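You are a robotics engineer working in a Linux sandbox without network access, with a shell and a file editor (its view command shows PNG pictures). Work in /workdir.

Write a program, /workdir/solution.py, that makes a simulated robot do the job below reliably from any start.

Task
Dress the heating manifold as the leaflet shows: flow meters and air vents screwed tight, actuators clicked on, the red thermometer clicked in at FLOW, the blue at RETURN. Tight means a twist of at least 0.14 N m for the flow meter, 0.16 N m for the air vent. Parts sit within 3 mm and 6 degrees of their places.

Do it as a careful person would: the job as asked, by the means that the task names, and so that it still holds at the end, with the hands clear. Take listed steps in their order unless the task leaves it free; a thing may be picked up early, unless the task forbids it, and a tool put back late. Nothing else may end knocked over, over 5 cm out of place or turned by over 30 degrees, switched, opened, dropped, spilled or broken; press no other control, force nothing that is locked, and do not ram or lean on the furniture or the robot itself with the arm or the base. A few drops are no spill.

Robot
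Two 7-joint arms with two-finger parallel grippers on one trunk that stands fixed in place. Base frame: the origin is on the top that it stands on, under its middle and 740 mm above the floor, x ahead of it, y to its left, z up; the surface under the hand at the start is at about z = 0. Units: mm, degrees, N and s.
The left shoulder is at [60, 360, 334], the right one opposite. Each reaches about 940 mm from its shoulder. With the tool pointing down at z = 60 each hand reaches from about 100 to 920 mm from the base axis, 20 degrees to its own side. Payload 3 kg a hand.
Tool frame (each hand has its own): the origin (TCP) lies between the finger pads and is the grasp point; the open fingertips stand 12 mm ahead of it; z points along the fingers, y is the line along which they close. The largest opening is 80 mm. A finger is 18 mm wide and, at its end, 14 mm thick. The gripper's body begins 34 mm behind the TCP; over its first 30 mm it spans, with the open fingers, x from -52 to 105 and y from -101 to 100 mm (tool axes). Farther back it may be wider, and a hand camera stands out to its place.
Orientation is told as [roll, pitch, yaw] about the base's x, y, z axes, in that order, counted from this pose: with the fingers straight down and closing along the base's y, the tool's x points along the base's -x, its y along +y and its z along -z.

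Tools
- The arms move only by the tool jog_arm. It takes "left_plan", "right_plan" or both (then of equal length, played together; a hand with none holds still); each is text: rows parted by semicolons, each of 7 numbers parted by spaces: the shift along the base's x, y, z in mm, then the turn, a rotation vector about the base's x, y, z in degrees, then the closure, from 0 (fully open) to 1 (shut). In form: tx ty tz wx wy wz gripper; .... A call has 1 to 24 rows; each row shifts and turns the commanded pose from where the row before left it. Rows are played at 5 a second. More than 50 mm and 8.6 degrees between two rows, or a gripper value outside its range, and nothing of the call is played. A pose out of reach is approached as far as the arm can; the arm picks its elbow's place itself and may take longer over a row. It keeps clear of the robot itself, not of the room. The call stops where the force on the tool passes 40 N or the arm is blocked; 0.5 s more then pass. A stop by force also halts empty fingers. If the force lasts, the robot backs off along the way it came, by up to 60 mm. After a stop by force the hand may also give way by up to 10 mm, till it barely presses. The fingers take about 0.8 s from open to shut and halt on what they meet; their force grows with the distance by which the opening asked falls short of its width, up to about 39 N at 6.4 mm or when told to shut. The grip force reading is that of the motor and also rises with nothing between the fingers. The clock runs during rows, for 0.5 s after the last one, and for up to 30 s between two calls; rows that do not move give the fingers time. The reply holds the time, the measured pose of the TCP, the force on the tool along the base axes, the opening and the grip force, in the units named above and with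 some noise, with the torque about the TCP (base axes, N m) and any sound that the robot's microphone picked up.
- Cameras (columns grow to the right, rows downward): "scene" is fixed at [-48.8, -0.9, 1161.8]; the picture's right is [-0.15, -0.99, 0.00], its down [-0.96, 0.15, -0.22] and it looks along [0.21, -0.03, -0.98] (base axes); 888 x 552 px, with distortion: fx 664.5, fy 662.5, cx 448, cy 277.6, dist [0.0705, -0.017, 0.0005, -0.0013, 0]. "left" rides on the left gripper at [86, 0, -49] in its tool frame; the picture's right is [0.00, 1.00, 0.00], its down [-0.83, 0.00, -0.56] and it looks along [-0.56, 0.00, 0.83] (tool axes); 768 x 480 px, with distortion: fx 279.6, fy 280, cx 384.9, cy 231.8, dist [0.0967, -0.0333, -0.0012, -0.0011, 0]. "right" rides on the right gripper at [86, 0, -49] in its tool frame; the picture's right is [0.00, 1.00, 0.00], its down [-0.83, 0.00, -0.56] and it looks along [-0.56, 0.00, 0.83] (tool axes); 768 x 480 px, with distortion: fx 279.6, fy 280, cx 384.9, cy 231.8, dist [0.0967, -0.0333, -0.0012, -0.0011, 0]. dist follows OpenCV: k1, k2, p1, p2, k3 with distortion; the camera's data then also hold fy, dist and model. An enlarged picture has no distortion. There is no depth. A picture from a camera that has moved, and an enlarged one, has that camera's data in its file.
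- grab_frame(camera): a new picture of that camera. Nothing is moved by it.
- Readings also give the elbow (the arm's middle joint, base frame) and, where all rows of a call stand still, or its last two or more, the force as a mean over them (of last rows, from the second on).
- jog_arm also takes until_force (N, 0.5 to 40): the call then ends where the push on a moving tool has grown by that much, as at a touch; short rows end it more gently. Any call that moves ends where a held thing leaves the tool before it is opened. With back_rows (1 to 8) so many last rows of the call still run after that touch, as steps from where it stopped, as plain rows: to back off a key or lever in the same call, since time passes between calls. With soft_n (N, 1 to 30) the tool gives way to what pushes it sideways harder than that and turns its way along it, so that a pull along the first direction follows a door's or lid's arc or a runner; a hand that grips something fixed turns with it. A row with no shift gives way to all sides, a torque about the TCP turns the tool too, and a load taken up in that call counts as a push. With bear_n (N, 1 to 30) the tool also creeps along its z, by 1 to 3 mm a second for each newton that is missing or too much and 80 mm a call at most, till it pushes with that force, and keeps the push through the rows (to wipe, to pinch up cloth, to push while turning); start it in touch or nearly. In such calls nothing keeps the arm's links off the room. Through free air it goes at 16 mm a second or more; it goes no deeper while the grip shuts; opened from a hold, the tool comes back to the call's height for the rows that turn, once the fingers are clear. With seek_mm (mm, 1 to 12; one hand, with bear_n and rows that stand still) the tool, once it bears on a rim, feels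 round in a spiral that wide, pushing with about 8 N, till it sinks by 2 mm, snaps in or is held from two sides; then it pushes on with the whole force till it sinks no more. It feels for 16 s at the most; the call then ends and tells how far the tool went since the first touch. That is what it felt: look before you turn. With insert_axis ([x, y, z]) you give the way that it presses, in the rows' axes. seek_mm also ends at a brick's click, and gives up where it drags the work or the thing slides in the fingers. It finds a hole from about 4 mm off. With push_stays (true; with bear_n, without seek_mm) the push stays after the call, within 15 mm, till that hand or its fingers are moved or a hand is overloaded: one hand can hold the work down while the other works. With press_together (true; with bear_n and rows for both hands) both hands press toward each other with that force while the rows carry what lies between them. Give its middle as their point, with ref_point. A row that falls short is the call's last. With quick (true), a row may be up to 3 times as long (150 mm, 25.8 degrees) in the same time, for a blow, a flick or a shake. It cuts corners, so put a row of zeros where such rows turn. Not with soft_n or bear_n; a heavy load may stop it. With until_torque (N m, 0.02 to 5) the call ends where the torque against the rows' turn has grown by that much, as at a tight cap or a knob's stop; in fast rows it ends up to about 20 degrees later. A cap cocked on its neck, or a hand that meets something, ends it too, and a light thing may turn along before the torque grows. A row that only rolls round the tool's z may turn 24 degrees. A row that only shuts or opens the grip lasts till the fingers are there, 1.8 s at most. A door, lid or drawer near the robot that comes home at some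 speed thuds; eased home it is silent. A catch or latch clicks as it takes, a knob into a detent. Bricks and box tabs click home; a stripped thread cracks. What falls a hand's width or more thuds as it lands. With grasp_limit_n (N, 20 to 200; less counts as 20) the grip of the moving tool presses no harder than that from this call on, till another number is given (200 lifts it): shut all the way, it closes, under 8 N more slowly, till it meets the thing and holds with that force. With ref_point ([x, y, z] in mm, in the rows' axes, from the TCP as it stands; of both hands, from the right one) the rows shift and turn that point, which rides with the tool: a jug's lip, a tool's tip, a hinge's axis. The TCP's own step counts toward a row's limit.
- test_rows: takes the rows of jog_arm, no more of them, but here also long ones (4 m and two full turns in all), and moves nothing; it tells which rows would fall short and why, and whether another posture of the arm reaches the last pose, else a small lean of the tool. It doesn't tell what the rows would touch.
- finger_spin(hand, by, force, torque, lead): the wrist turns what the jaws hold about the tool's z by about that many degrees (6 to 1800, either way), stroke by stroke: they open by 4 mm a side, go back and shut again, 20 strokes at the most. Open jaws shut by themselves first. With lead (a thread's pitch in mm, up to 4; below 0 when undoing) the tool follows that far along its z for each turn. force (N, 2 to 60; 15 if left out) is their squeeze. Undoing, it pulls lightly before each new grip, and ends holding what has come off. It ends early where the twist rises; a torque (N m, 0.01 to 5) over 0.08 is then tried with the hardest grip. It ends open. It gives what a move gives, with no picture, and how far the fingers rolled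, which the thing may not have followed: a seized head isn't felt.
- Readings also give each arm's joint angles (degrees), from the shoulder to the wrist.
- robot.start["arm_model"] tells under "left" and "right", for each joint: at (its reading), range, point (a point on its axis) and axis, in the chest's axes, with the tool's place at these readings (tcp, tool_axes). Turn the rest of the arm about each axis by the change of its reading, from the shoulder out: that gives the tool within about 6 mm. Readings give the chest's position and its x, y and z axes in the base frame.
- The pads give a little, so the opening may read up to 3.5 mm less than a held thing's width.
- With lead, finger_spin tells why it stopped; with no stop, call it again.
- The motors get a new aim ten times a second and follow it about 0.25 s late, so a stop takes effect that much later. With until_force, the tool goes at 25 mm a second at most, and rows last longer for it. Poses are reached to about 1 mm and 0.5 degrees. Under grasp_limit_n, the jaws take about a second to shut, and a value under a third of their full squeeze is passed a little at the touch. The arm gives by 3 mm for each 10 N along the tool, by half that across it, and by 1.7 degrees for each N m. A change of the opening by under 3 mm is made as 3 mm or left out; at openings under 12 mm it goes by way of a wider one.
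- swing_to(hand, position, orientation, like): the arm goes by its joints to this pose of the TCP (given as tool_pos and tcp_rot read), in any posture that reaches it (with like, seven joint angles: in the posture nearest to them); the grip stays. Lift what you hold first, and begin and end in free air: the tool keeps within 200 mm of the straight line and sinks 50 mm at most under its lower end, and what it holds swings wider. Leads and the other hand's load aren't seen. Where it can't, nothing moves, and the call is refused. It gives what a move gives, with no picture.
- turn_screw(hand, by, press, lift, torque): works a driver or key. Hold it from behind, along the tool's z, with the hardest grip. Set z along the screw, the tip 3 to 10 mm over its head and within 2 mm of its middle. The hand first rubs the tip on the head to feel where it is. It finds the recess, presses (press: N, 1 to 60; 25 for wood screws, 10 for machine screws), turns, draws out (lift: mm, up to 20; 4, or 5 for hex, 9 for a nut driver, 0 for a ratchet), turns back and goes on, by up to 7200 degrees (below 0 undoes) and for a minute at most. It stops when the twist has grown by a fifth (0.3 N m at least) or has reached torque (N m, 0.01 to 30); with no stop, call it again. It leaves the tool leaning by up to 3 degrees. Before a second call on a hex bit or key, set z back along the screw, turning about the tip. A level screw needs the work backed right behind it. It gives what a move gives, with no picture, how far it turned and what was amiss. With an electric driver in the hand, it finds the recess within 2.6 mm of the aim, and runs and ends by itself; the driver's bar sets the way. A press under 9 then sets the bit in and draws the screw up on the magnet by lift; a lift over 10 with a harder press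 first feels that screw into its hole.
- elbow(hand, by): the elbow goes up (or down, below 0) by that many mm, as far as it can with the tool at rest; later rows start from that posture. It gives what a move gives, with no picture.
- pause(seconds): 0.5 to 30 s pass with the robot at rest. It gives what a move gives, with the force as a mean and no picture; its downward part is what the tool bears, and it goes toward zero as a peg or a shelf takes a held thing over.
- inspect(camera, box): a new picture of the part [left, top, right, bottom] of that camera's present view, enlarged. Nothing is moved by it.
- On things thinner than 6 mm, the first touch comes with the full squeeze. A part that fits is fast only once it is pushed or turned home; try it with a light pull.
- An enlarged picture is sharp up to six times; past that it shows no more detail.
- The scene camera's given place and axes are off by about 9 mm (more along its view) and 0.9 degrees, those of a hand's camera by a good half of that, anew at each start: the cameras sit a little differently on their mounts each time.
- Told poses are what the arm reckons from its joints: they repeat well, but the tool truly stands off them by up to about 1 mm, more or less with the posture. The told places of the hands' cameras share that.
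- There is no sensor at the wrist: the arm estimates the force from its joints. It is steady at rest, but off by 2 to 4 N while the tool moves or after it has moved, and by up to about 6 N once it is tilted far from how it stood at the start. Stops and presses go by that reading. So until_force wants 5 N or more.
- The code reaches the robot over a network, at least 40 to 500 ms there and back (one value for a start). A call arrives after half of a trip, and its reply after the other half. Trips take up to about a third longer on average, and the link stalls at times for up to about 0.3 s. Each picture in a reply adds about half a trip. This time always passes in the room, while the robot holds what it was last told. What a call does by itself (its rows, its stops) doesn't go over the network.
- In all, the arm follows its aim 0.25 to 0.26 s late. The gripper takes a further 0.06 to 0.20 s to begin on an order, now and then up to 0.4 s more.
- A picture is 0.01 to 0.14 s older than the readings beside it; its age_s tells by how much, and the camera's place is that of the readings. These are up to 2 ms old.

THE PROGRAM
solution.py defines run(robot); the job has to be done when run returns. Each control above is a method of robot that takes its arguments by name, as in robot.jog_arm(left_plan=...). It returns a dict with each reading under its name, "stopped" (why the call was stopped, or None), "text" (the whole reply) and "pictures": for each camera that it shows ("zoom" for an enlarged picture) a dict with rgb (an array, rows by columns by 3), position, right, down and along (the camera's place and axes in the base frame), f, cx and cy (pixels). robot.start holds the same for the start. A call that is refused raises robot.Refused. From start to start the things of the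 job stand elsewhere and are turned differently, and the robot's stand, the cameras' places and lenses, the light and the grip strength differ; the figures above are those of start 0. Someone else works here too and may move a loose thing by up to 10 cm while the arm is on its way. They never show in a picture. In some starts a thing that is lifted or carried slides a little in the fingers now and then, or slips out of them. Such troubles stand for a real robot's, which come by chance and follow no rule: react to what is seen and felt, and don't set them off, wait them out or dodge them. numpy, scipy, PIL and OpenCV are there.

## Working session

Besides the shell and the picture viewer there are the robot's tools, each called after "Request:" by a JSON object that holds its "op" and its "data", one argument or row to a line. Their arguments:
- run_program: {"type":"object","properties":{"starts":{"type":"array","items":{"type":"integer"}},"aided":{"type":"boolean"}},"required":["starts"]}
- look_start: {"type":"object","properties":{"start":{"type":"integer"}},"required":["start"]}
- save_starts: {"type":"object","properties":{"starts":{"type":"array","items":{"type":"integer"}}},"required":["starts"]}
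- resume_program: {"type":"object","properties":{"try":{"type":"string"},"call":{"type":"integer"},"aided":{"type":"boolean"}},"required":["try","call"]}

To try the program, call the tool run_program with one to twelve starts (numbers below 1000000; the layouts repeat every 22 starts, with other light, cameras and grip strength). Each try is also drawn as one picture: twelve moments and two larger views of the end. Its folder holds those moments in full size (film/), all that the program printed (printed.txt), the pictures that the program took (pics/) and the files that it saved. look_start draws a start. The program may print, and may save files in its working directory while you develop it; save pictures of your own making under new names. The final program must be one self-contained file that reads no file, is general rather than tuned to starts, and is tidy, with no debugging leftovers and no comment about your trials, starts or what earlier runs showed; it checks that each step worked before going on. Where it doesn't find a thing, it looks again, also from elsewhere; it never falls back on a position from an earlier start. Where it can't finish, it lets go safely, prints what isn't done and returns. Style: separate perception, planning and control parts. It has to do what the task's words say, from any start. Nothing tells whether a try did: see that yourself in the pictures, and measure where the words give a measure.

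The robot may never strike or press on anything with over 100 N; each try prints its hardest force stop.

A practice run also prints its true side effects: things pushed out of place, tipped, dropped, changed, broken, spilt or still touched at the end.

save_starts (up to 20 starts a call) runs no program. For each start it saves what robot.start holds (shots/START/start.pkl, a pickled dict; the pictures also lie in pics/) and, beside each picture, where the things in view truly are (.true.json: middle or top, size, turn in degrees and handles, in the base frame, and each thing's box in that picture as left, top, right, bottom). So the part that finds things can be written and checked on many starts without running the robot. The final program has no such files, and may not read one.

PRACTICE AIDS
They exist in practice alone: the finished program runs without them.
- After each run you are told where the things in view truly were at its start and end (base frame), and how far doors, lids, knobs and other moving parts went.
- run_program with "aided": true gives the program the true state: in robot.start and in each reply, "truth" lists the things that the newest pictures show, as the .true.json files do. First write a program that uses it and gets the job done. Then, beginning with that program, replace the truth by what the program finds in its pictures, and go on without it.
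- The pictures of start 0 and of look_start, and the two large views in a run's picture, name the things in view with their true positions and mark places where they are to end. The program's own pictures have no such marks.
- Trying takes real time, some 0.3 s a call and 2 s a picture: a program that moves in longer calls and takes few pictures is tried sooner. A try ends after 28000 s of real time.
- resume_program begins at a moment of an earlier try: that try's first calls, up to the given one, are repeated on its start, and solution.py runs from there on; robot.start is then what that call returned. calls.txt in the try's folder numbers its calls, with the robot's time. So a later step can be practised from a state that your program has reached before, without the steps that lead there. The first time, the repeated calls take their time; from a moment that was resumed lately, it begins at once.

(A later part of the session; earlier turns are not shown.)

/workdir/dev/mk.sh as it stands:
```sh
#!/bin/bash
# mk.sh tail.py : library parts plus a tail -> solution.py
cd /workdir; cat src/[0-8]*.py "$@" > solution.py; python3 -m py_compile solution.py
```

```bash
cd /workdir; cat src/20_view.py src/30_find.py
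```

```text
# ======================================================================================
# Perception
# ======================================================================================


class Camera:
    """What is learnt about a hand camera: its error on the mount and the colour that the table has for it."""

    def __init__(self):
        self.error = Pose(np.zeros(3))
        self.table = None


class View:
    """One picture, the camera's place and the known solids that may hide things in it."""

    def __init__(self, picture, camera, screens=()):
        self.rgb, self.camera, self.screens = picture["rgb"], camera, list(screens)
        axes = np.transpose([picture["right"], picture["down"], picture["along"]])
        self.told = Pose(picture["position"], Rotation.from_matrix(axes).as_matrix())
        self.focal = np.array([picture["f"], picture.get("fy", picture["f"])])
        self.centre = np.array([picture["cx"], picture["cy"]])
        self.lens = np.array(picture.get("dist", np.zeros(5)), float)
        self.size = np.array(self.rgb.shape[1::-1])
        self.smoothed = {}

    @property
    def pose(self):
        return self.told * self.camera.error

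    def image(self, local):
        """Pixels of points that are given in the camera's frame."""
        depth = np.maximum(local[..., 2], 1.0)
        x, y = local[..., 0] / depth, local[..., 1] / depth
        k1, k2, p1, p2, k3 = self.lens
        r2 = np.minimum(x * x + y * y, 2.6)
        gain = 1 + r2 * (k1 + r2 * (k2 + r2 * k3))
        bent = [x * gain + 2 * p1 * x * y + p2 * (r2 + 2 * x * x), y * gain + 2 * p2 * x * y + p1 * (r2 + 2 * y * y)]
        return np.stack(bent, -1) * self.focal + self.centre

    def rays(self, pixels):
        matrix = np.array([[self.focal[0], 0, self.centre[0]], [0, self.focal[1], self.centre[1]], [0, 0, 1]])
        flat = cv2.undistortPoints(np.reshape(pixels, (-1, 1, 2)).astype(float), matrix, self.lens)[:, 0]
        return np.c_[flat, np.ones(len(flat))] @ self.pose.R.T

    def on_level(self, pixels, z):
        rays = self.rays(pixels)
        return self.pose.p + rays * ((z - self.pose.p[2]) / np.minimum(rays[:, 2:], -1e-6))

    def scale(self, point):
        """Pixels to the millimetre at a point."""
        return self.focal[0] / max(self.pose.local(point)[2], 1.0)

    def behind(self, solids):
        """The same picture, with more things that may hide parts of it."""
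        view = copy.copy(self)
        view.screens = self.screens + list(solids)
        vars(view).pop("depth", None)
        return view

    @cached_property
    def depth(self):
        """How far the sight is free, at every fourth pixel."""
        columns, rows = (np.arange(2, size, 4) for size in self.size)
        rays, free = self.rays(grid(rows, columns)[:, ::-1]), np.full(len(rows) * len(columns), 1e4)
        for solid in self.screens:
            free = np.minimum(free, solid.first_hit(self.pose.p, rays))
        return cv2.erode(free.reshape(len(rows), -1).astype(np.float32), np.ones((3, 3)))

    def look(self, points):
        """The pixels of points, and whether each is in sight."""
        local = self.pose.local(points)
        pixels = self.image(local)
        cell = np.clip(pixels, 0, self.size - 1).astype(int) // 4
        inside = np.all((pixels > 5) & (pixels < self.size - 6), -1) & (local[..., 2] > 20)
        return pixels, inside & (local[..., 2] < self.depth[cell[..., 1], cell[..., 0]] + 6)

    def tones(self, blur):
        """Logarithms of brightness, of red over green and of green over blue."""
        blur = round(max(blur, 0.6) * 2) / 2
        if blur not in self.smoothed:
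            mix = np.array([[0.2, 0.4, 0.1], [1, -1, 0], [0, 1, -1]], np.float32)
            self.smoothed[blur] = cv2.GaussianBlur(np.log(self.rgb + np.float32(12)) @ mix.T, (0, 0), blur)
        return self.smoothed[blur]

    @cached_property
    def colours(self):
        """For each pixel, how much it looks like BRASS, RED, BLUE and PALE; the table is the reference."""
        red, yellow = np.moveaxis(self.tones(1)[..., 1:] - self.camera.table, -1, 0)
        is_red, is_blue = ramp(red - 0.3 * yellow, 0.2, 0.45), ramp(red + yellow, -0.7, -0.95)
        is_brass = ramp(yellow, 0.12, 0.35) * (1 - is_red)
        is_pale = ramp(red + yellow, -0.1, -0.25) * (1 - is_blue) * (1 - is_red)
        return np.dstack([is_brass, is_red, is_blue, is_pale]).astype(np.float32)


def sample(image, pixels):
    flat = pixels.reshape(-1, pixels.shape[-2], 2).astype(np.float32)
    values = cv2.remap(image, flat, None, cv2.INTER_LINEAR, borderMode=cv2.BORDER_REPLICATE)
    return values.reshape(*pixels.shape[:-1], -1)


def learn_table(camera, views):
    """Most of the ground in front of the robot is bare table."""
    ground = grid(np.arange(150, 600, 10), np.arange(-550, 550, 10), [0])
    tones = []
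    for view in views:
        pixels, seen = view.look(ground)
        tones.append(sample(view.tones(1), pixels)[seen, 1:])
    camera.table = np.median(np.vstack(tones), 0)


def across(view, points, tangents):
    """Unit vectors in the picture at right angles to an outline."""
    ahead, here = (view.image(view.pose.local(p)) for p in (points + 0.1 * tangents, points))
    return unit(ahead - here)[:, ::-1] * [1, -1]


def match_edges(view, shape, pose, reach):
    """Pairs points of a shape's outline with the nearest clear edges in the picture."""
    scale = view.scale(pose.at(shape.height / 2))
    points, tangents = shape.edges(pose, view.pose.p, max(1.0, 1.5 / scale))
    pixels, seen = view.look(points)
    if seen.sum() < 10:
        return None
    points, pixels, normals = points[seen], pixels[seen], across(view, points[seen], tangents[seen])
    reach = max(reach * scale, 1.0)
    steps = np.arange(-np.ceil(2 * reach) - 2, np.ceil(2 * reach) + 3) / 2
    line = pixels[:, None] + normals[:, None] * steps[:, None]
    beside = normals[:, None, ::-1] * [1, -1] * max(0.4 * scale, 0.7)
    tones = view.tones(min(0.4 * scale, 1.5))
    profile = sum(sample(tones, line + side * beside) for side in (-1, 0, 1)) / 3
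    slope = np.linalg.norm(profile[:, 2:] - profile[:, :-2], axis=2)
    before, here, after, steps = slope[:, :-2], slope[:, 1:-1], slope[:, 2:], steps[2:-2]
    merit = np.minimum(here, 0.3) * ((here > before) & (here >= after)) * np.exp(-(steps / reach) ** 2)
    best = np.arange(len(points)), merit.argmax(1)
    bend = np.minimum(before[best] - 2 * here[best] + after[best], -1e-9)
    found = pixels + normals * (steps[best[1]] + 0.25 * (before[best] - after[best]) / bend)[:, None]
    clear = merit[best] > 0.012
    return pose.local(points[clear]), normals[clear], found[clear], reach


def fit(arrange, spreads, reaches):
    """Finds the numbers with which outlines lie best on the edges in their pictures.

    arrange(numbers) lists (view, shape, pose); the numbers start at zero and are expected within spreads."""
    spreads, numbers = np.array(spreads, float), np.zeros(len(spreads))
    for reach in reaches:
        matches = [match_edges(*sighting, reach) for sighting in arrange(numbers)]

        def misses(trial):
            rows = [np.zeros(0)]
            for (view, _, pose), match in zip(arrange(trial), matches):
                if match:
                    points, normals, found, pixels = match
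                    rows.append(np.sum((view.image(view.pose.local(pose(points))) - found) * normals, 1) / pixels)
            return np.concatenate(rows) * 2.5

        miss = misses(numbers)
        slopes = np.column_stack([(misses(numbers + step) - miss) / 0.01 for step in np.diag(spreads) * 0.01])
        change = np.zeros(len(spreads))
        for _ in range(4):
            weighted = slopes.T / (1 + (miss + slopes @ change) ** 2) / 10
            change = -np.linalg.solve(weighted @ slopes + np.eye(len(change)), weighted @ miss + numbers / spreads)
        numbers = numbers + change * spreads
    return numbers


def flat_pose(x, y, heading):
    return Pose([x, y, 0], turn(heading * UP))


def find_manifold(views):
    """Slides the pattern of brass fittings and bare steel over the pictures."""
    plain = Manifold(Pose(-Manifold.MIDDLE * [1, 1, 0]))
    brass = np.array([pose.at(shape.height / 2) for shape, pose in plain.fittings])
    steel = plain.pose(grid([plain.RETURN, plain.FLOW], [25, -25, -75, -125, -185], [plain.BAR]))
    xs, ys = np.arange(0, 720, 3.0), np.arange(-600, 600, 3.0)
    maps = []
    for colour, level in ((BRASS, brass[0, 2]), (PALE, plain.BAR)):
        looks = [(view, *view.look(grid(xs, ys, [level]).reshape(len(xs), -1, 3))) for view in views]
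        total = sum(sample(view.colours, pixels)[..., colour] * seen for view, pixels, seen in looks)
        maps.append(cv2.GaussianBlur(total / (sum(seen for *_, seen in looks) + 0.1), (0, 0), 1.5).astype(np.float32))
    best = (0.0, None)
    for heading in span(60, 3):
        score = 1.0
        for image, points in zip(maps, (brass, steel)):
            shifts = np.round(flat_pose(0, 0, heading)(points)[:, :2] / 3).astype(int)
            score = score * sum(np.roll(image, -shift, (0, 1)) for shift in shifts) / len(shifts)
        i, j = np.unravel_index(score.argmax(), score.shape)
        if score[i, j] > best[0]:
            best = (score[i, j], flat_pose(xs[i], ys[j], heading) * plain.pose)
    return Manifold(best[1]) if best[0] > 0.3 else None


def align_view(view, manifold):
    """The shift of the manifold, over the table and toward the camera, with which its fittings look most like brass."""
    toward = unit(view.pose.p - manifold.pose(Manifold.MIDDLE))
    shifts = grid(span(24, 1.5), span(24, 1.5), span(30, 6)) @ np.array([EX, EY, toward])
    score = np.zeros(len(shifts))
    for shape, pose in manifold.fittings:
        points, _, areas = shape.skin(pose, view.pose.p, 4.0)
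        pixels = view.image(view.pose.local(points + shifts[:, None]))
        score += sample(view.colours, pixels)[..., BRASS] @ (areas * view.look(points)[1])
    return shifts[score.argmax()]


def outline_match(views, manifold):
    """How much of the fittings' outlines lies on edges of the pictures."""
    matches = [edge_match(view, shape, pose, IN_PLACE, 0.4)[0] for view in (view.behind([]) for view in views)
               for shape, pose in manifold.fittings if view.look(shape.middle(pose)[None])[1][0]]
    return sum(matches) / max(len(matches), 12)


def calibrate(camera, views, manifold):
    """Finds the error of one camera's mount together with the manifold's exact pose."""
    camera.error, feet = Pose(np.zeros(3)), np.array([pose.p for _, pose in manifold.fittings])
    views = [view for view in (view.behind([]) for view in views) if view.look(feet + 10 * UP)[1].sum() >= 8]
    targets = [unit(view.pose.local(feet + align_view(view, manifold))) for view in views]
    spreads = np.array([10, 10, 3, 8, 8, 12, 0.7, 0.7, 0.7])

    def arrange(numbers):
        camera.error = Pose(numbers[3:6], turn(numbers[6:]))
        return Manifold(manifold.pose * flat_pose(*numbers[:3]))

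    def misses(numbers):
        points = np.array([pose.p for _, pose in arrange(numbers).fittings])
        rows = [(unit(view.pose.local(points)) - target).ravel() * 100 for view, target in zip(views, targets)]
        return np.concatenate([*rows, numbers / spreads])

    def polish(rough):
        fresh = [view.behind([]) for view in views]

        def sightings(numbers):
            fittings = arrange(rough + numbers).fittings
            return [(view, shape, pose) for view in fresh for shape, pose in fittings]

        return rough + fit(sightings, spreads, (3, 2.5, 2, 1.5, 1, 0.7, 0.7))

    return arrange(polish(polish(least_squares(misses, np.zeros(len(spreads)), loss="soft_l1").x)))


def find_leaflet(views, manifold):
    """The leaflet stands behind the manifold, more or less to one side."""
    usual = manifold.pose * Leaflet.USUAL
    ys = span(600, 2)
    strip = usual(grid([0], ys, [10, 25, 40, 55]).reshape(len(ys), -1, 3))
    looks = [(view, *view.look(strip)) for view in views]
    pale = sum(np.sum((sample(view.colours, pixels)[..., PALE] - 0.5) * seen, 1) for view, pixels, seen in looks)
    pale /= sum(seen.sum(1) for *_, seen in looks) + 0.1
    rough = usual * Pose(EY * ys[np.convolve(pale, np.ones(int(Leaflet.width / 2)), "same").argmax()])

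    def place(numbers):
        return rough.turned(turn(numbers[2] * UP), rough.p).shifted([*numbers[:2], 0])

    return place(fit(lambda numbers: [(view, Leaflet, place(numbers)) for view in views], (10, 10, 3), (12, 8, 5, 3)))


LIKELY, SURE = 0.45, 0.75
IN_PLACE = np.zeros((1, 3))


def colour_match(view, kind, pose, shifts):
    """For each shift of a pose: how well the part's faces have their colours, and how much of them is in sight."""
    points, colours, areas = kind.skin(pose, view.pose.p, 3.5)
    pixels, seen = view.look(points + shifts[:, None])
    agree = np.take_along_axis(sample(view.colours, pixels), colours[None, :, None], 2)[..., 0]
    weights = seen * areas / np.sqrt(np.bincount(colours, areas))[colours]
    return np.sum(agree * weights, 1) / (weights.sum(1) + 1e-6), seen @ areas / areas.sum()


def edge_match(view, kind, pose, shifts, tolerance):
    """For each shift of a pose: how much of the part's outline lies on edges of the picture."""
    points, tangents = kind.edges(pose, view.pose.p, 3.5)
    pixels, seen = view.look(points + shifts[:, None])
    scale = view.scale(kind.middle(pose))
    blur = max(tolerance * scale, 1.0)
    normals = across(view, points, tangents) * 1.3 * blur
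    tones = view.tones(blur * 0.8)
    over, along = (np.linalg.norm(sample(tones, pixels + way) - sample(tones, pixels - way), axis=2)
                   for way in (normals, normals[:, ::-1] * [1, -1]))
    flat = pixels[len(shifts) // 2] / scale
    weights = seen / np.sum(ramp(np.linalg.norm(flat - flat[:, None], axis=2), 3, 0), 1)
    return np.sum(ramp(over - 2 * along, 0.01, 0.1) * weights, 1) / (weights.sum(1) + 1e-6)


def likeness(view, kind, pose, shifts=IN_PLACE, tolerance=0.7):
    """For each shift of a pose: how well the picture shows the part there (0 to 1), and how much of it is in sight."""
    colour, in_sight = colour_match(view, kind, pose, shifts)
    return np.sqrt(colour * edge_match(view, kind, pose, shifts, tolerance)), in_sight


def best_views(views, kind, pose, count):
    """The views that show most of a part, and show it largest."""
    probes = pose(grid([-kind.radius, kind.radius], [-kind.radius, kind.radius], [0.3, 0.9]) * [0.7, 0.7, kind.height])
    merits = []
    for view in views:
        steep = unit(view.pose.p - pose.p)[2]
        merits.append(view.look(probes)[1].mean() ** 3 * view.scale(pose.p) * ramp(steep, 0.2, 0.8))
    return [views[i] for i in np.argsort(merits)[::-1][:count] if merits[i] > 0.25 * max(merits) > 0]


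def judge(views, kind, pose, shifts=IN_PLACE, tolerance=0.7):
    """The likeness over several views, for each shift."""
    if not views:
        return np.zeros(len(shifts))
    scores, weights = np.moveaxis([likeness(view, kind, pose, shifts, tolerance) for view in views], 1, 0)
    return np.sum(scores * weights ** 2, 0) / np.maximum(np.sum(weights ** 2, 0), 0.3 * len(views))


def refine(views, shape, pose, spreads, reaches, frame=np.eye(3)):
    """Fits a pose to the pictures. The spreads are those of its shift and its turn, in the axes of frame."""
    middle = pose.at(shape.height / 2)

    def place(numbers):
        return pose.turned(turn(frame @ numbers[3:]), middle).shifted(frame @ numbers[:3])

    return place(fit(lambda numbers: [(view, shape, place(numbers)) for view in views], spreads, reaches))


def refine_resting(views, kind, pose, manifold, reaches=(2.5, 1.8, 1.2, 0.8)):
    """Fits a part that rests on the ground. Only a thermometer may lean on something at an angle of its own."""
    tilt = kind.settled(angle_between(pose.axis, UP))
    if 20 < tilt < 70:
        return refine(views, kind, pose, (4, 4, 2, 8, 8, 10), reaches)
    fitted = refine(views, kind, pose, (4, 4, 0.4, 0.4, 0.4, 10), reaches)
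    return kind.resting(manifold.ground(kind.middle(fitted)), heading_of(fitted.axis), tilt)


def colour_peaks(views, colour, level, size, cells):
    """The cells over which the views agree most on a colour at some height."""
    total, count = np.zeros((2, *cells.shape[:2]), np.float32)
    for view in views:
        pixels, seen = view.look(cells + level * UP)
        total += sample(view.colours, pixels)[..., colour] * seen
        count += seen
    pitch = np.linalg.norm(cells[0, 0] - cells[0, 1])
    share = cv2.GaussianBlur(total / np.maximum(count, 1), (0, 0), 0.75 * size / pitch)
    return cells[(share >= cv2.dilate(share, np.ones((7, 7)))) & (share > 0.08)]


def guesses(views, kind, tilt, manifold, cells):
    """Rough poses of what might be parts of a kind that rest at a tilt."""
    colour, height = kind.mark
    shifts = grid(*[span(max(8, 0.7 * kind.radius), 2)] * 2, [0])
    poses = [kind.resting(np.zeros(3), heading, tilt) for heading in range(0, 360 if tilt % 180 else 1, 15)]
    for peak in colour_peaks(views, colour, poses[0].at(height)[2], kind.radius, cells):
        placed = [pose.shifted(manifold.ground(peak) - pose.at(height) * [1, 1, 0]) for pose in poses]
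        chosen = best_views(views, kind, placed[0], 2)
        if judge(chosen, kind, placed[0], shifts, 2.0).max() < 0.15:
            continue
        scores = np.array([judge(chosen, kind, pose, shifts, 1.5) for pose in placed])
        best = scores.max(1)
        for i in np.argsort(best)[::-1]:
            if best[i] > max(0.3, 0.8 * best.max()) and best[i] >= max(best[i - 1], best[(i + 1) % len(best)]):
                yield placed[i].shifted(shifts[scores[i].argmax()])


def sunk_in(kind, pose, solids):
    """Whether a part would stand inside one of the solids."""
    core = pose(np.outer([kind.mark[1], 0.75 * kind.height], UP))
    return any(solid.distance(core).min() < 4 for solid in solids)


def find_parts(views, manifold, kinds, middle, reach, taken):
    """Lists (score, kind, pose) for the loose parts near a place and outside the taken room, the surest first."""
    xs, ys = (middle[i] + span(reach[i], 3) for i in range(2))
    cells = grid(xs, ys, [0]).reshape(len(xs), len(ys), 3)
    found = []
    for kind, tilt in ((kind, tilt) for kind in kinds for tilt in (0.0, *kind.tilts)):
        for pose in guesses(views, kind, tilt, manifold, cells):
            if manifold.on_table(pose.p) and not sunk_in(kind, pose, taken):
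                chosen = best_views(views, kind, pose, 4)
                pose = refine_resting(chosen, kind, pose, manifold)
                found.append((float(judge(chosen, kind, pose)[0]), kind, pose))
    kept, taken = [], list(taken)
    for score, kind, pose in sorted(found, key=lambda entry: -entry[0]):
        if score > LIKELY and not sunk_in(kind, pose, taken):
            kept.append((score, kind, pose))
            taken += [solid.moved(pose) for solid in kind.solids]
    return kept


def is_gone(views, kind, pose):
    """Whether the pictures have a good sight of a part's place and do not show it there."""
    clear = [view for view in best_views(views, kind, pose, 3)
             if likeness(view, kind, pose)[1][0] > 0.9 and view.scale(pose.p) > 0.7]
    shifts = grid(span(3, 1.5), span(3, 1.5), [0])
    return bool(clear) and max(judge([view], kind, pose, shifts).max() for view in clear) < 0.8 * LIKELY


def locate_resting(views, kind, pose, manifold):
    """The exact pose of a part that rests about where it is expected, and how sure that is."""
    shifts = grid(span(6, 1), span(6, 1), [0])
    pose = pose.shifted(shifts[judge(views, kind, pose, shifts, 1.0).argmax()])
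    pose = refine_resting(views, kind, pose, manifold, (2, 1.5, 1, 0.7, 0.5))
    return pose, float(judge(views, kind, pose, tolerance=0.5)[0])


def locate_held(view, kind, pose, tool):
    """The exact pose of a part between the fingers, where it may have slid or swung, and how sure that is.
    A grey part is told by its outline alone, since what lies behind it is often grey as well."""

    def merit(candidate, shifts, tolerance):
        colour = 1.0 if kind.mark[0] == PALE else colour_match(view, kind, candidate, shifts)[0]
        slide = np.linalg.norm(kind.middle(candidate) + shifts - kind.middle(pose), axis=1)
        return (np.sqrt(colour) * edge_match(view, kind, candidate, shifts, tolerance)
                - slide / 80 - angle_between(candidate.axis, pose.axis) / 150)

    shifts, starts = grid(span(8, 1), [0], span(11, 1)) @ tool.R.T, []
    for swing in span(20, 5):
        swung = pose.turned(turn(swing * tool.R[:, 1]), tool.p)
        merits = merit(swung, shifts, 0.7)
        starts.append((merits.max(), swung.shifted(shifts[merits.argmax()])))
    starts = [pose] + [start for _, start in sorted(starts, key=lambda entry: -entry[0])[:4]]
    fits = [refine([view], kind, start, (3, 0.7, 3, 0.7, 4, 0.7), (2, 1.5, 1, 0.7, 0.5, 0.4), tool.R) for start in starts]
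    best = max(fits, key=lambda fitted: merit(fitted, IN_PLACE, 0.3)[0])
    return best, float(edge_match(view, kind, best, IN_PLACE, 0.4)[0])


def locate_guide(view, shape, pose):
    """The shift over the table that puts a stud, a well or a fitted part where the picture shows it."""
    return refine([view], shape, pose, (1.5, 1.5, 0.1, 0.1, 0.1, 0.1), (2, 1.5, 1, 0.7, 0.5)).p - pose.p


def locate_fitted(view, kind, pose):
    """The pose of a part on its guide, where it may stand too high, and how sure that is."""
    rises = grid([0], [0], np.arange(-2, 16, 0.5))
    pose = pose.shifted(rises[judge([view], kind, pose, rises, 0.5).argmax()])
    pose = refine([view], kind, pose, (0.3, 0.3, 2, 1, 1, 0.1), (1.2, 0.8, 0.6, 0.4))
    return pose, float(judge([view], kind, pose, tolerance=0.5)[0])
```

```bash
cd /workdir; cat dev/log.py dev/t_job.py dev/st.py; cat dev/lg.sh dev/L; ls dev runs | head -150
```

```text
# ---------------- development only ----------------
import pickle,time,os,json
np.set_printoptions(precision=1,suppress=True,linewidth=200)
LOG=open('log.txt','w'); NC=[0]; STATE={}
def log(*a): print(f'[{NC[0]}]',*a,file=LOG,flush=True)
_call=Link.__call__
def spy(self,name,**k):
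    NC[0]+=1
    try: r=_call(self,name,**k)
    except Trouble as e:
        NC[0]-=1; log('REFUSED',name,k.get('hand'),k.get('position'),k.get('like'),'from',self.readings.get(str(k.get('hand'))+'_joint angles')); raise
    if r.get('truth'): STATE['truth']=r['truth']
    opts={a:b for a,b in k.items() if a not in('left_plan','right_plan','position','orientation','like','hand','camera','box','insert_axis')}
    if 'time' in r:
        sd=k.get('hand') or ('left' if 'left_plan' in k else 'right')
        notes=[l for l in r['text'].split('\n') if l.strip() and not l.startswith(('left_','right_','time','chest','truth','stops so far','head pan')) and 'joints allow' not in l]
        if opts or r.get('stopped') or notes or 1: log('*' if opts or notes else ' ',name,sd[0],opts or '','t=%.0f'%r['time'],np.array(r[sd+'_tool_pos']),'F',np.array(r[sd+'_wrist_force']),'w',r[sd+'_grip_width'],'q7',r[sd+'_joint angles'][6],'T',r[sd+'_torque'][2],' | '.join(notes)[:400])
    return r
Link.__call__=spy
def wrap(name,fmt):
    f=globals()[name]
    def g(*a,**k):
        r=f(*a,**k); log(' ',name,fmt(a,r)); STATE.setdefault('seen',[]).append((NC[0],name,a,r)); dump_seen(name,a,r); return r
    globals()[name]=g
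def dump_seen(name,a,r):
    v=a[0][0] if isinstance(a[0],list) else a[0]; shape=a[1]; P=r[0] if isinstance(r,tuple) else a[2].shifted(r)
    im=(255*(v.rgb/255.)**.8).astype('u1').copy(); px,seen=v.look(shape.edges(P,v.pose.p,1.5)[0])
    for u in px[seen]: cv2.circle(im,(int(u[0]*16),int(u[1]*16)),22,(0,255,0),-1,cv2.LINE_AA,4)
    cv2.imwrite(f'o{NC[0]:04d}_{name[7:]}.jpg',im[::-1,::-1,::-1]); STATE['seen'].clear()
wrap('locate_resting',lambda a,r:f'{a[1].name} d={a[1].middle(r[0])-a[1].middle(a[2])} ang={angle_between(r[0].axis,a[2].axis):.1f} s={r[1]:.2f}')
wrap('locate_held',lambda a,r:f'd={(a[1].middle(r[0])-a[1].middle(a[2]))@a[3].R} ang={turn_vector(turn_onto(a[2].axis,r[0].axis))@a[3].R} s={r[1]:.2f}')
wrap('locate_guide',lambda a,r:f'd={r}')
wrap('locate_fitted',lambda a,r:f'{a[1].name} d={r[0].p-a[2].p} ang={angle_between(r[0].axis,UP):.1f} s={r[1]:.2f}')
KN={k.name:k for k in KINDS}
def save_state(c,seats=()):
    w=c.world; P=lambda p:(p.p,p.R)
    pickle.dump(dict(manifold=P(w.manifold.pose),leaflet=P(w.leaflet),parts=[(p.kind.name,*P(p.pose)) for p in w.parts],seated=[p.seated for p in w.parts],perched=[p.perched for p in w.parts],
      seats=[w.parts.index(s.part) if s.part in w.parts else None for s in seats],
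      cams={h:(a.camera.error.p,a.camera.error.R,a.camera.table,*P(a.manifold.pose)) for h,a in c.arms.items()}),open('world.pkl' if not os.path.exists('world.pkl') else f'state{NC[0]:04d}.pkl','wb'))
def resumed(robot):
    """a crew in the state named in dev/resume.json"""
    if 'arm_model' in robot.start and robot.start['time']==0: return None,None
    R=json.load(open('/workdir/dev/resume.json')); s0=pickle.load(open(f"/workdir/shots/{R['start']%22}/start.pkl",'rb')); D=pickle.load(open('/workdir/runs/'+R['state'],'rb'))
    for k in ('arm_model','chest position','chest axes'): robot.start.setdefault(k,s0[k])
    robot.start['pictures']=s0['pictures'] if 'left' not in robot.start.get('pictures',{}) else robot.start['pictures']; NC[0]=R['call']
    c=Crew(robot); w=c.world; w.manifold=Manifold(Pose(*D['manifold'])); w.leaflet=Pose(*D['leaflet']); w.surveyed=True
    w.parts=[Part(KN[n],Pose(p,Q),s) for (n,p,Q),s in zip(D['parts'],D.get('seated',[False]*30))]
    for h,a in c.arms.items():
        e=D['cams'][h]; a.camera.error=Pose(*e[:2]); a.camera.table=e[2]; a.manifold=Manifold(Pose(*e[3:]))
    for p,x in zip(w.parts,D.get('perched',[])): p.perched=x
    seats=leaflet_steps(w.manifold)
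    for s,i in zip(seats,D.get('seats',[])): s.part=None if i is None else w.parts[i]
    return c,seats
def truth_near(name,p):
    L=[t for t in STATE.get('truth',[]) if name in t['name']]
    return min(L,key=lambda t:np.linalg.norm(np.array(t['centre'][:2])-p[:2])) if L else None
_om=outline_match
def outline_match(*a):
    r=_om(*a); log('CALIB',round(r,2),a[0][0].camera.error.p); return r
import traceback
_carry=Job._carry_out
def carry(self,mv):
    save_state(self.crew,self.agenda.seats); g=mv.grip
    log('MOVE',mv.seat.name if mv.seat else mv.part.kind.name+(' ^' if mv.goal.axis[2]>.8 else ' ~'),mv.side,f'h{g.height:g} t{g.tilt:g} s{g.skew:g} r{g.roll:g}' if isinstance(g,Grip) else 'hook' if isinstance(g,Hook) else f'pinch{g.above}',mv.part.middle,f'tilt {angle_between(mv.part.pose.axis,UP):.0f}','->',mv.part.kind.middle(mv.goal),f'cost {mv.pick.cost:.1f} {mv.put.cost:.1f} cpu {time.process_time():.0f}')
    _carry(self,mv)
Job._carry_out=carry
_T=Trouble.__init__
def _ti(self,*a): _T(self,*a); log('TROUBLE',*a)
Trouble.__init__=_ti
_rc=Crew._recount
def rc(self,*a,**k):
    old=list(self.world.parts); _rc(self,*a,**k)
    d=lambda p:(p.kind.name,p.middle.round().tolist(),round(angle_between(p.pose.axis,UP)))
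    log('RECOUNT gone',[d(p) for p in old if p not in self.world.parts],'new',[d(p) for p in self.world.parts if p not in old] if old else len(self.world.parts),'missing',[k.name for k in self.world.missing()],f'cpu {time.process_time():.0f}')
Crew._recount=rc
if os.path.exists('/workdir/dev/hook.py'): exec(open('/workdir/dev/hook.py').read())
def run(robot):
    c,seats=resumed(robot); job=Job(robot)
    try:
        if c is None: job.work()
        else:
            job.crew,job.world=c,c.world; job.agenda=Agenda(c.world); job.agenda.seats=seats
            while job.agenda.todo: job._fill(job.agenda.todo[0])
    except Trouble as t: print('Giving up',t); log(traceback.format_exc())
    try: job.let_go(); job.withdraw()
    except Trouble as t: print('withdraw',t)
    job.report(); print('calls',NC[0],'t',job.crew.link.readings['time'],'cpu',round(time.process_time()))
exec(open('/workdir/dev/off.py').read())
KN={k.name:k for k in KINDS}
def state(run,call,n=None):
    f=glob.glob(f'/workdir/runs/{run}*/state{call:04d}.pkl')[0] if call else glob.glob(f'/workdir/runs/{run}*/world.pkl')[0]
    D=pickle.load(open(f,'rb')); s=start(int(run.split('start')[1])%22)
    w=World({h:Chain(s['arm_model'][h],Pose(s['chest position'],np.transpose(s['chest axes']))) for h in HANDS})
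    w.manifold=Manifold(Pose(*D['manifold'])); w.leaflet=Pose(*D['leaflet']); w.surveyed=True; w.joints={h:w.parked(h) for h in HANDS}
    w.parts=[Part(KN[n],Pose(p,Q),s,x) for (n,p,Q),s,x in zip(D['parts'],D['seated'],D['perched'])]
    A=Agenda(w)
    for s,i in zip(A.seats,D.get('seats',[])): s.part=None if i is None else w.parts[i]
    return w,A
def cams_of(run,call):
    D=pickle.load(open(glob.glob(f'/workdir/runs/{run}*/state{call:04d}.pkl')[0],'rb')); C={}
    for h,e in D['cams'].items(): c=C[h]=Camera(); c.error=Pose(*e[:2]); c.table=e[2]
    return C
def view_of(run,call,cam,w,opening=60):
    f=[f for f in glob.glob(f'/workdir/runs/{run}*/pics/*.png') if int(os.path.basename(f).split('_')[0])==call][0]
    return load(f,cam,w.furniture(),opening)
def view_of(run,call,cam,w,opening=60):
    d=glob.glob(f'/workdir/runs/{run}*')[0]
    calls=[int(l.split()[0]) for l in open(d+'/calls.txt') if l.split() and l.split()[-1] in('inspect','grab_frame')]
    fs=sorted((f for f in glob.glob(d+'/pics/*.png') if '/000_' not in f),key=lambda f:int(os.path.basename(f).split('_')[0]))
    return load(fs[calls.index(call)],cam,w.furniture(),opening)
def survey_views(run):
    """the calibrated pictures of a logged run's survey"""
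    w,A=state(run,0); d=glob.glob(f'/workdir/runs/{run}*')[0]; D=pickle.load(open(d+'/world.pkl','rb')); C={}
    for h,e in D['cams'].items(): c=C[h]=Camera(); c.error=Pose(*e[:2]); c.table=e[2]
    last=int(re.search(r'\[(\d+)\] RECOUNT',open(d+'/log.txt').read())[1])
    n=sum(1 for l in open(d+'/calls.txt') if l.split() and l.split()[-1] in('inspect','grab_frame') and int(l.split()[0])<=last)
    fs=sorted((f for f in glob.glob(d+'/pics/*.png') if '/000_' not in f),key=lambda f:int(os.path.basename(f).split('_')[0]))[:n]
    W=[load(f,C[f[:-4].split('_')[-1]],w.manifold.solids) for f in fs if f[:-4].split('_')[-1] in C]
    return w,W
#!/bin/bash
# lg.sh RUN [pattern] : the gist of a run's log
grep -E "${2:-MOVE|TROUBLE|TIGHT|RECOUNT|REFUSED|stopped|heard}" /workdir/runs/$1*/log.txt | sed -E 's/; the commanded pose.*//; s/np.float64//g' | cut -c1-${3:-200}
#!/bin/bash
awk -v a=$2 -v b=$3 '{n=substr($1,2)+0} n>=a&&n<=b' /workdir/runs/$1*/log.txt | sed -E 's/; the commanded pose.*//; s/np.float64//g' | grep -v REFUSED| cut -c1-${4:-190}
dev:
L
base.py
cal.py
cal2.py
collect.py
d_left0.npy
d_left0b.npy
eval_find.py
eval_held.py
eval_plan.py
fit0.py
fit_manifold.py
held_cases.py
jm.py
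lathe_tmp.py
lg.sh
log.py
meas.py
mk.sh
mont.py
off.py
overlay_fix.py
resume.json
see.py
shape_fit.py
slips.py
st.py
sub.py
t_j.py
t_job.py
t_mech.py
t_pos.py
t_survey.py
t_x.py
t_x2.py
t_x_tight.py
tight.py
why.py
why2.py
worlds
x_base.py

runs:
003_start0
004_start0
005_start0
006_start1
007_start0
008_start0
009_start2
010_start0
011_start0
012_start0
013_start0
014_start0
015_start0
016_start0
017_start0
018_start0
018_start3
018_start5
019_start20
019_start3
020_start1
020_start10
020_start13
020_start14
020_start16
020_start5
020_start8
020_start9
021_start0
021_start1
021_start2
021_start3
021_start4
021_start5
022_start0
023_start0
024_start0
025_start11
025_start12
025_start14
025_start15
025_start17
025_start18
025_start19
025_start20
025_start21
025_start6
025_start7
026_start22
026_start23
026_start25
027_start28
027_start29
027_start33
027_start34
027_start36
028_start37
028_start39
028_start41
028_start42
028_start43
029_start23
030_start23
031_start23
032_start23
033_start23
034_start23
035_start26
035_start27
035_start35
036_start26
037_start45
037_start48
037_start49
037_start57
038_start49
039_start44
039_start46
039_start47
039_start50
039_start51
040_start46
041_start44
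041_start50
041_start52
041_start53
041_start54
042_start54
043_start54
044_start55
044_start56
044_start58
044_start59
044_start60
045_start58
046_start58
047_start58
048_start58
049_start58
```

```bash
cd /workdir; dev/mk.sh; wc solution.py; ls dev/hook.py 2>/dev/null
```

```text
  2344  13220 111558 solution.py
```

Request:
{"op": "run_program", "data": {
  "starts": [61]
}}

```text
start 61: the program ran to its end; ended at 2391 s after 1083 calls; force stops 0; side effects: none; picture: runs/050_start61/film.png
truly, at the start (base frame, mm): locking collar middle [289.0, 245.0, 8.0], turned -158.0 degrees; adapter ring middle [263.0, -429.0, 6.0], turned 4.0 degrees; locking collar middle [226.0, 216.0, 8.0], turned 16.0 degrees; locking collar middle [99.0, 6.0, 8.0], turned -109.0 degrees; adapter ring middle [426.0, -548.0, 6.0], turned -76.0 degrees; locking collar middle [159.0, 210.0, 8.0], turned 141.0 degrees; adapter ring middle [191.0, -174.0, 6.0], turned -35.0 degrees; flow meter middle [307.0, 157.0, 11.0], turned 78.0 degrees; valve actuator middle [344.0, -387.0, 21.0], turned -155.0 degrees; flow meter middle [463.0, 68.0, 11.0], turned -140.0 degrees; valve actuator middle [332.0, -477.0, 21.0], turned 146.0 degrees; flow meter middle [377.0, 85.0, 11.0], turned -27.0 degrees; valve actuator middle [425.0, -383.0, 27.0], turned -88.0 degrees; flow meter middle [490.0, 210.0, 11.0], turned 99.0 degrees; valve actuator middle [425.0, -460.0, 27.0], turned -51.0 degrees; air vent middle [473.0, -221.0, 27.0], turned -100.0 degrees
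truly, at the end (base frame, mm): locking collar middle [375.0, -65.0, 74.0], turned 160.0 degrees; adapter ring middle [285.0, -216.0, 72.0], turned -101.0 degrees; locking collar middle [375.0, -114.0, 74.0], turned -66.0 degrees; adapter ring middle [285.0, -166.0, 72.0], turned -52.0 degrees; locking collar middle [375.0, -215.0, 74.0], turned 50.0 degrees; adapter ring middle [285.0, -65.0, 72.0], turned -46.0 degrees; locking collar middle [374.0, -166.0, 74.0], turned 80.0 degrees; adapter ring middle [286.0, -115.0, 72.0], turned -55.0 degrees; flow meter middle [375.0, -65.0, 94.0], turned -37.0 degrees; valve actuator middle [285.0, -215.0, 93.0], turned -5.0 degrees; flow meter middle [375.0, -165.0, 94.0], turned 38.0 degrees; valve actuator middle [285.0, -165.0, 93.0], turned 20.0 degrees; flow meter middle [375.0, -215.0, 94.0], turned 12.0 degrees; valve actuator middle [285.0, -115.0, 93.0], turned -116.0 degrees; flow meter middle [375.0, -115.0, 94.0], turned -62.0 degrees; valve actuator middle [285.0, -65.0, 93.0], turned 14.0 degrees
Trying again: the air vent slipped out of the fingers.
Trying again: the actuator slipped out of the fingers.
The manifold is dressed.
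```

View /workdir/runs/050_start61/film.png

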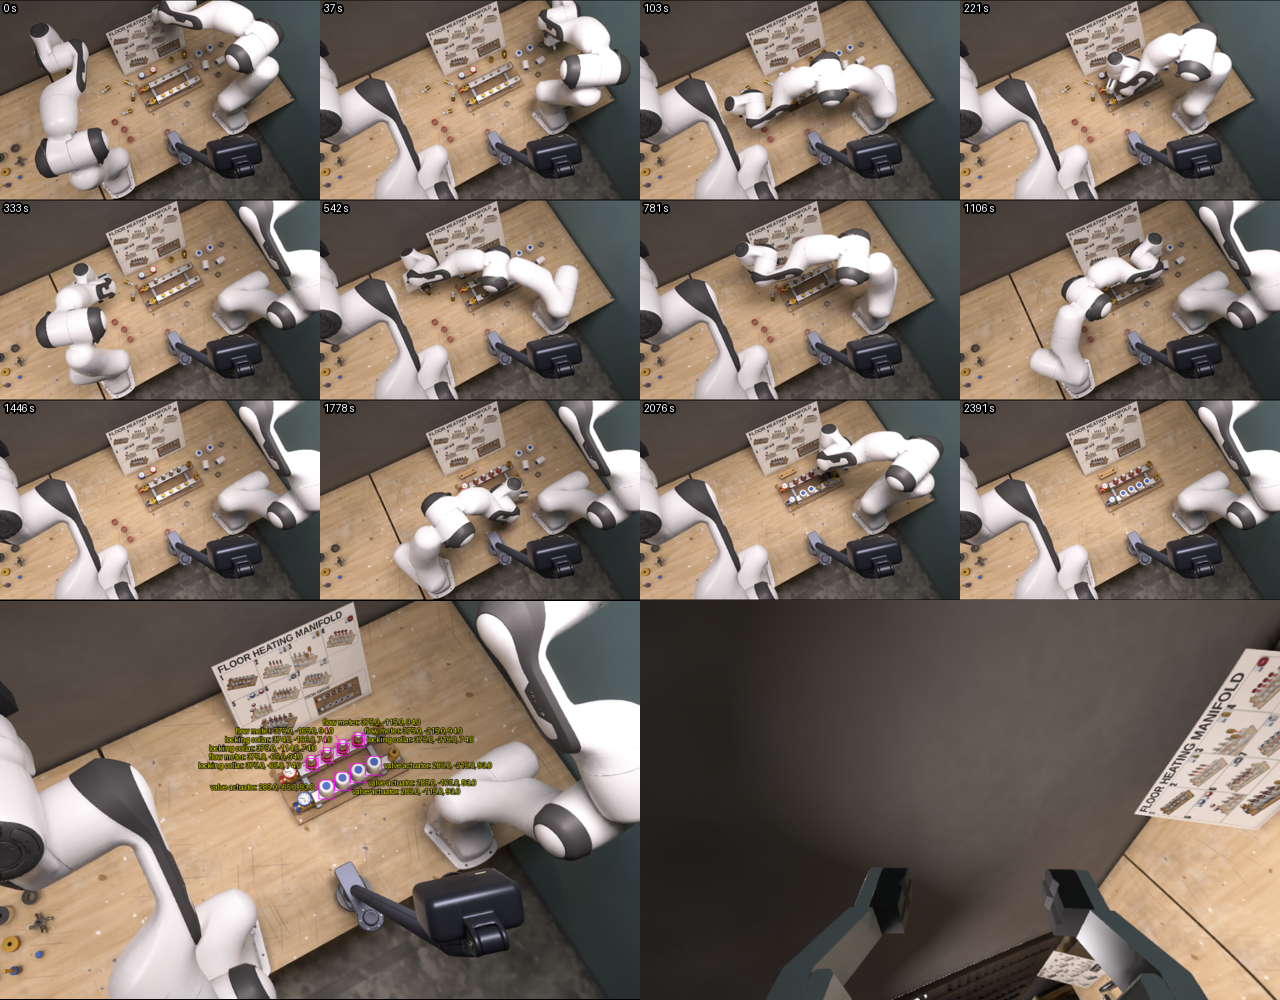

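```bash
cd /workdir; cp solution.py /tmp/solution_clean_v5.py; cp -r src /tmp/src_v5; dev/L 044_start55 183 200 260; echo; dev/L 044_start59 578 592 260; grep -l "leant" runs/*/log.txt; ls runs/044_start55 | head -20; ls runs/050_start61
```

```text
[183] * jog_arm r {'until_force': 14} t=374 [480.6 329.9  16.5] F [ 0.  -1.7  0.8] w 29.9 q7 46.3 T -0.02 
[184] * jog_arm r {'grasp_limit_n': 200} t=375 [480.6 329.9  16.6] F [ 0.2 -1.7  1.1] w 15.1 q7 46.4 T -0.02 
[185] * jog_arm r {'until_force': 22} t=379 [481.3 329.6  81.3] F [-0.8 -0.7  0.6] w 15.1 q7 44.8 T -0.03 
[186]   swing_to r  t=380 [482.3 328.7 199.6] F [-0.1 -0.2 -0.5] w 15.1 q7 40.8 T -0.22 
[187]   swing_to r  t=383 [486.6 360.2 133.6] F [ 0.9 -0.6  0.7] w 15.1 q7 -17.2 T -0.22 
[188]   swing_to r  t=384 [477.5 389.  113.5] F [ 1.7 -0.7  1.6] w 15.1 q7 -47.9 T -0.08 
[189]   swing_to r  t=385 [473.2 397.3 109. ] F [ 0.5 -1.6  0.4] w 15.1 q7 -55.9 T 0.11 
[190]   jog_arm r  t=386 [473.4 397.3 109.2] F [ 0.5 -1.   0.9] w 15.1 q7 -55.7 T 0.02 
[191]   locate_held d=[-0.4 -0.5 -0. ] ang=[0.2 0.  0.5] s=0.90
[192] * jog_arm r  t=388 [474.3 398.5  77.3] F [ 1.3 -1.3  1.3] w 15.1 q7 -56.1 T 0.16 the right forearm leant on something, up to 19 N | stopped in row 3 (right hand): the arm was blocked
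[193] * jog_arm r  t=389 [475.7 398.5  76.9] F [ 0.7 -1.4  0.7] w 15.1 q7 -55.1 T 0.23 the right forearm leant on something, up to 24 N | stopped in row 2 (right hand): the arm was blocked (forearm on something outside)
[193] TROUBLE the right arm does not get to its place
[194] * jog_arm r {'until_force': 22} t=392 [475.4 399.  109.5] F [-0.1 -1.3 -0.2] w 15.1 q7 -56.0 T -0.02 
[195]   swing_to r  t=393 [475.7 398.1 199.6] F [-1.  -0.1 -0.3] w 15.1 q7 -61.2 T -0.1 
[196]   swing_to r  t=394 [478.8 363.6 137.5] F [1.2 0.2 0.7] w 15.1 q7 -22.2 T -0.09 
[197]   swing_to r  t=396 [476.2 340.6  97.4] F [-0.5 -1.3 -0.1] w 15.1 q7 17.6 T -0.11 
[198]   swing_to r  t=398 [479.8 327.3  81.5] F [-0.7 -0.9  0.3] w 15.1 q7 45.3 T -0.18 
[199]   jog_arm r  t=399 [479.8 327.4  81.7] F [-0.9 -0.5  0.7] w 15.1 q7 45.2 T -0.17 
[200] * jog_arm r {'until_force': 10} t=402 [480.5 329.5  16.7] F [-1.2 -1.7  2. ] w 15.1 q7 46.4 T -0.05 

[578]   swing_to r  t=1295 [515.2 -58.8 284.3] F [-1.3  1.5 -0.6] w 31.2 q7 5.5 T -0.33 
[579]   swing_to r  t=1297 [337.7 138.8 280.3] F [-2.5  0.1 -1.3] w 31.2 q7 -42.1 T -0.07 
[580]   swing_to r  t=1298 [393.9 248.9 193.6] F [-3.2 -0.4 -0.9] w 31.2 q7 -39.9 T -0.18 
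[581]   swing_to r  t=1300 [427.7 299.3 100.1] F [-3.3 -0.3 -1.8] w 31.2 q7 -38.4 T -0.19 
[582]   jog_arm r  t=1301 [427.2 299.  100.3] F [-3.4 -0.1 -1.7] w 31.2 q7 -38.4 T -0.46 
[583]   locate_held d=[-1.3 -0.7  1.3] ang=[0.  1.4 0.1] s=0.97
[584]   jog_arm r  t=1302 [427.7 298.2  61.8] F [-2.9  0.8 -0.3] w 31.2 q7 -37.2 T -0.32 
[585] * jog_arm r {'until_force': 12} t=1304 [427.8 298.3  37.4] F [-4.3  0.1 -1.6] w 31.2 q7 -35.7 T -0.33 the right forearm leant on something, up to 7 N
[586] * jog_arm r  t=1306 [427.6 298.4  37.7] F [-3.6  0.4  0. ] w 46.2 q7 -35.5 T -0.44 the right forearm leant on something, up to 11 N
[587] * jog_arm r  t=1307 [427.4 298.1 100.3] F [-2.4  0.  -0.3] w 46.2 q7 -39.6 T -0.29 the right forearm leant on something, up to 7 N
[588]   locate_resting air vent d=[1.  0.7 0. ] ang=0.0 s=1.00
[588] MOVE air vent at RETURN left h37 t0 s0 r0 [431.  300.7  27. ] tilt 0 -> [ 284.4 -179.4   93.5] cost 0.1 0.1 cpu 96
[589]   swing_to r  t=1310 [601.1 167.7 358.6] F [-3.1  0.   0. ] w 46.2 q7 -51.9 T -0.15 
[590]   swing_to r  t=1311 [650.  -35.6 587.6] F [-2.6  1.6 -0.4] w 46.2 q7 -65.0 T -0.1 
[591]   swing_to r  t=1313 [ 569.3 -223.5  775.1] F [-1.7 -0.6  0.2] w 46.2 q7 -77.5 T -0.1 
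[592]   swing_to r  t=1315 [ 386.2 -331.7  915.6] F [-3.1  0.1 -1.1] w 46.2 q7 -89.9 T -0.38 
runs/035_start27/log.txt
runs/037_start48/log.txt
runs/044_start55/log.txt
runs/044_start59/log.txt
runs/046_start58/log.txt
calls.txt
film
film.png
log.txt
o0057_resting.jpg
o0077_resting.jpg
o0098_resting.jpg
o0104_resting.jpg
o0111_resting.jpg
o0124_resting.jpg
o0133_resting.jpg
o0142_held.jpg
o0143_guide.jpg
o0176_fitted.jpg
o0181_resting.jpg
o0191_held.jpg
o0215_resting.jpg
o0226_held.jpg
o0231_resting.jpg
o0239_resting.jpg
calls.txt
film
film.png
pics
printed.txt
solution.py
```

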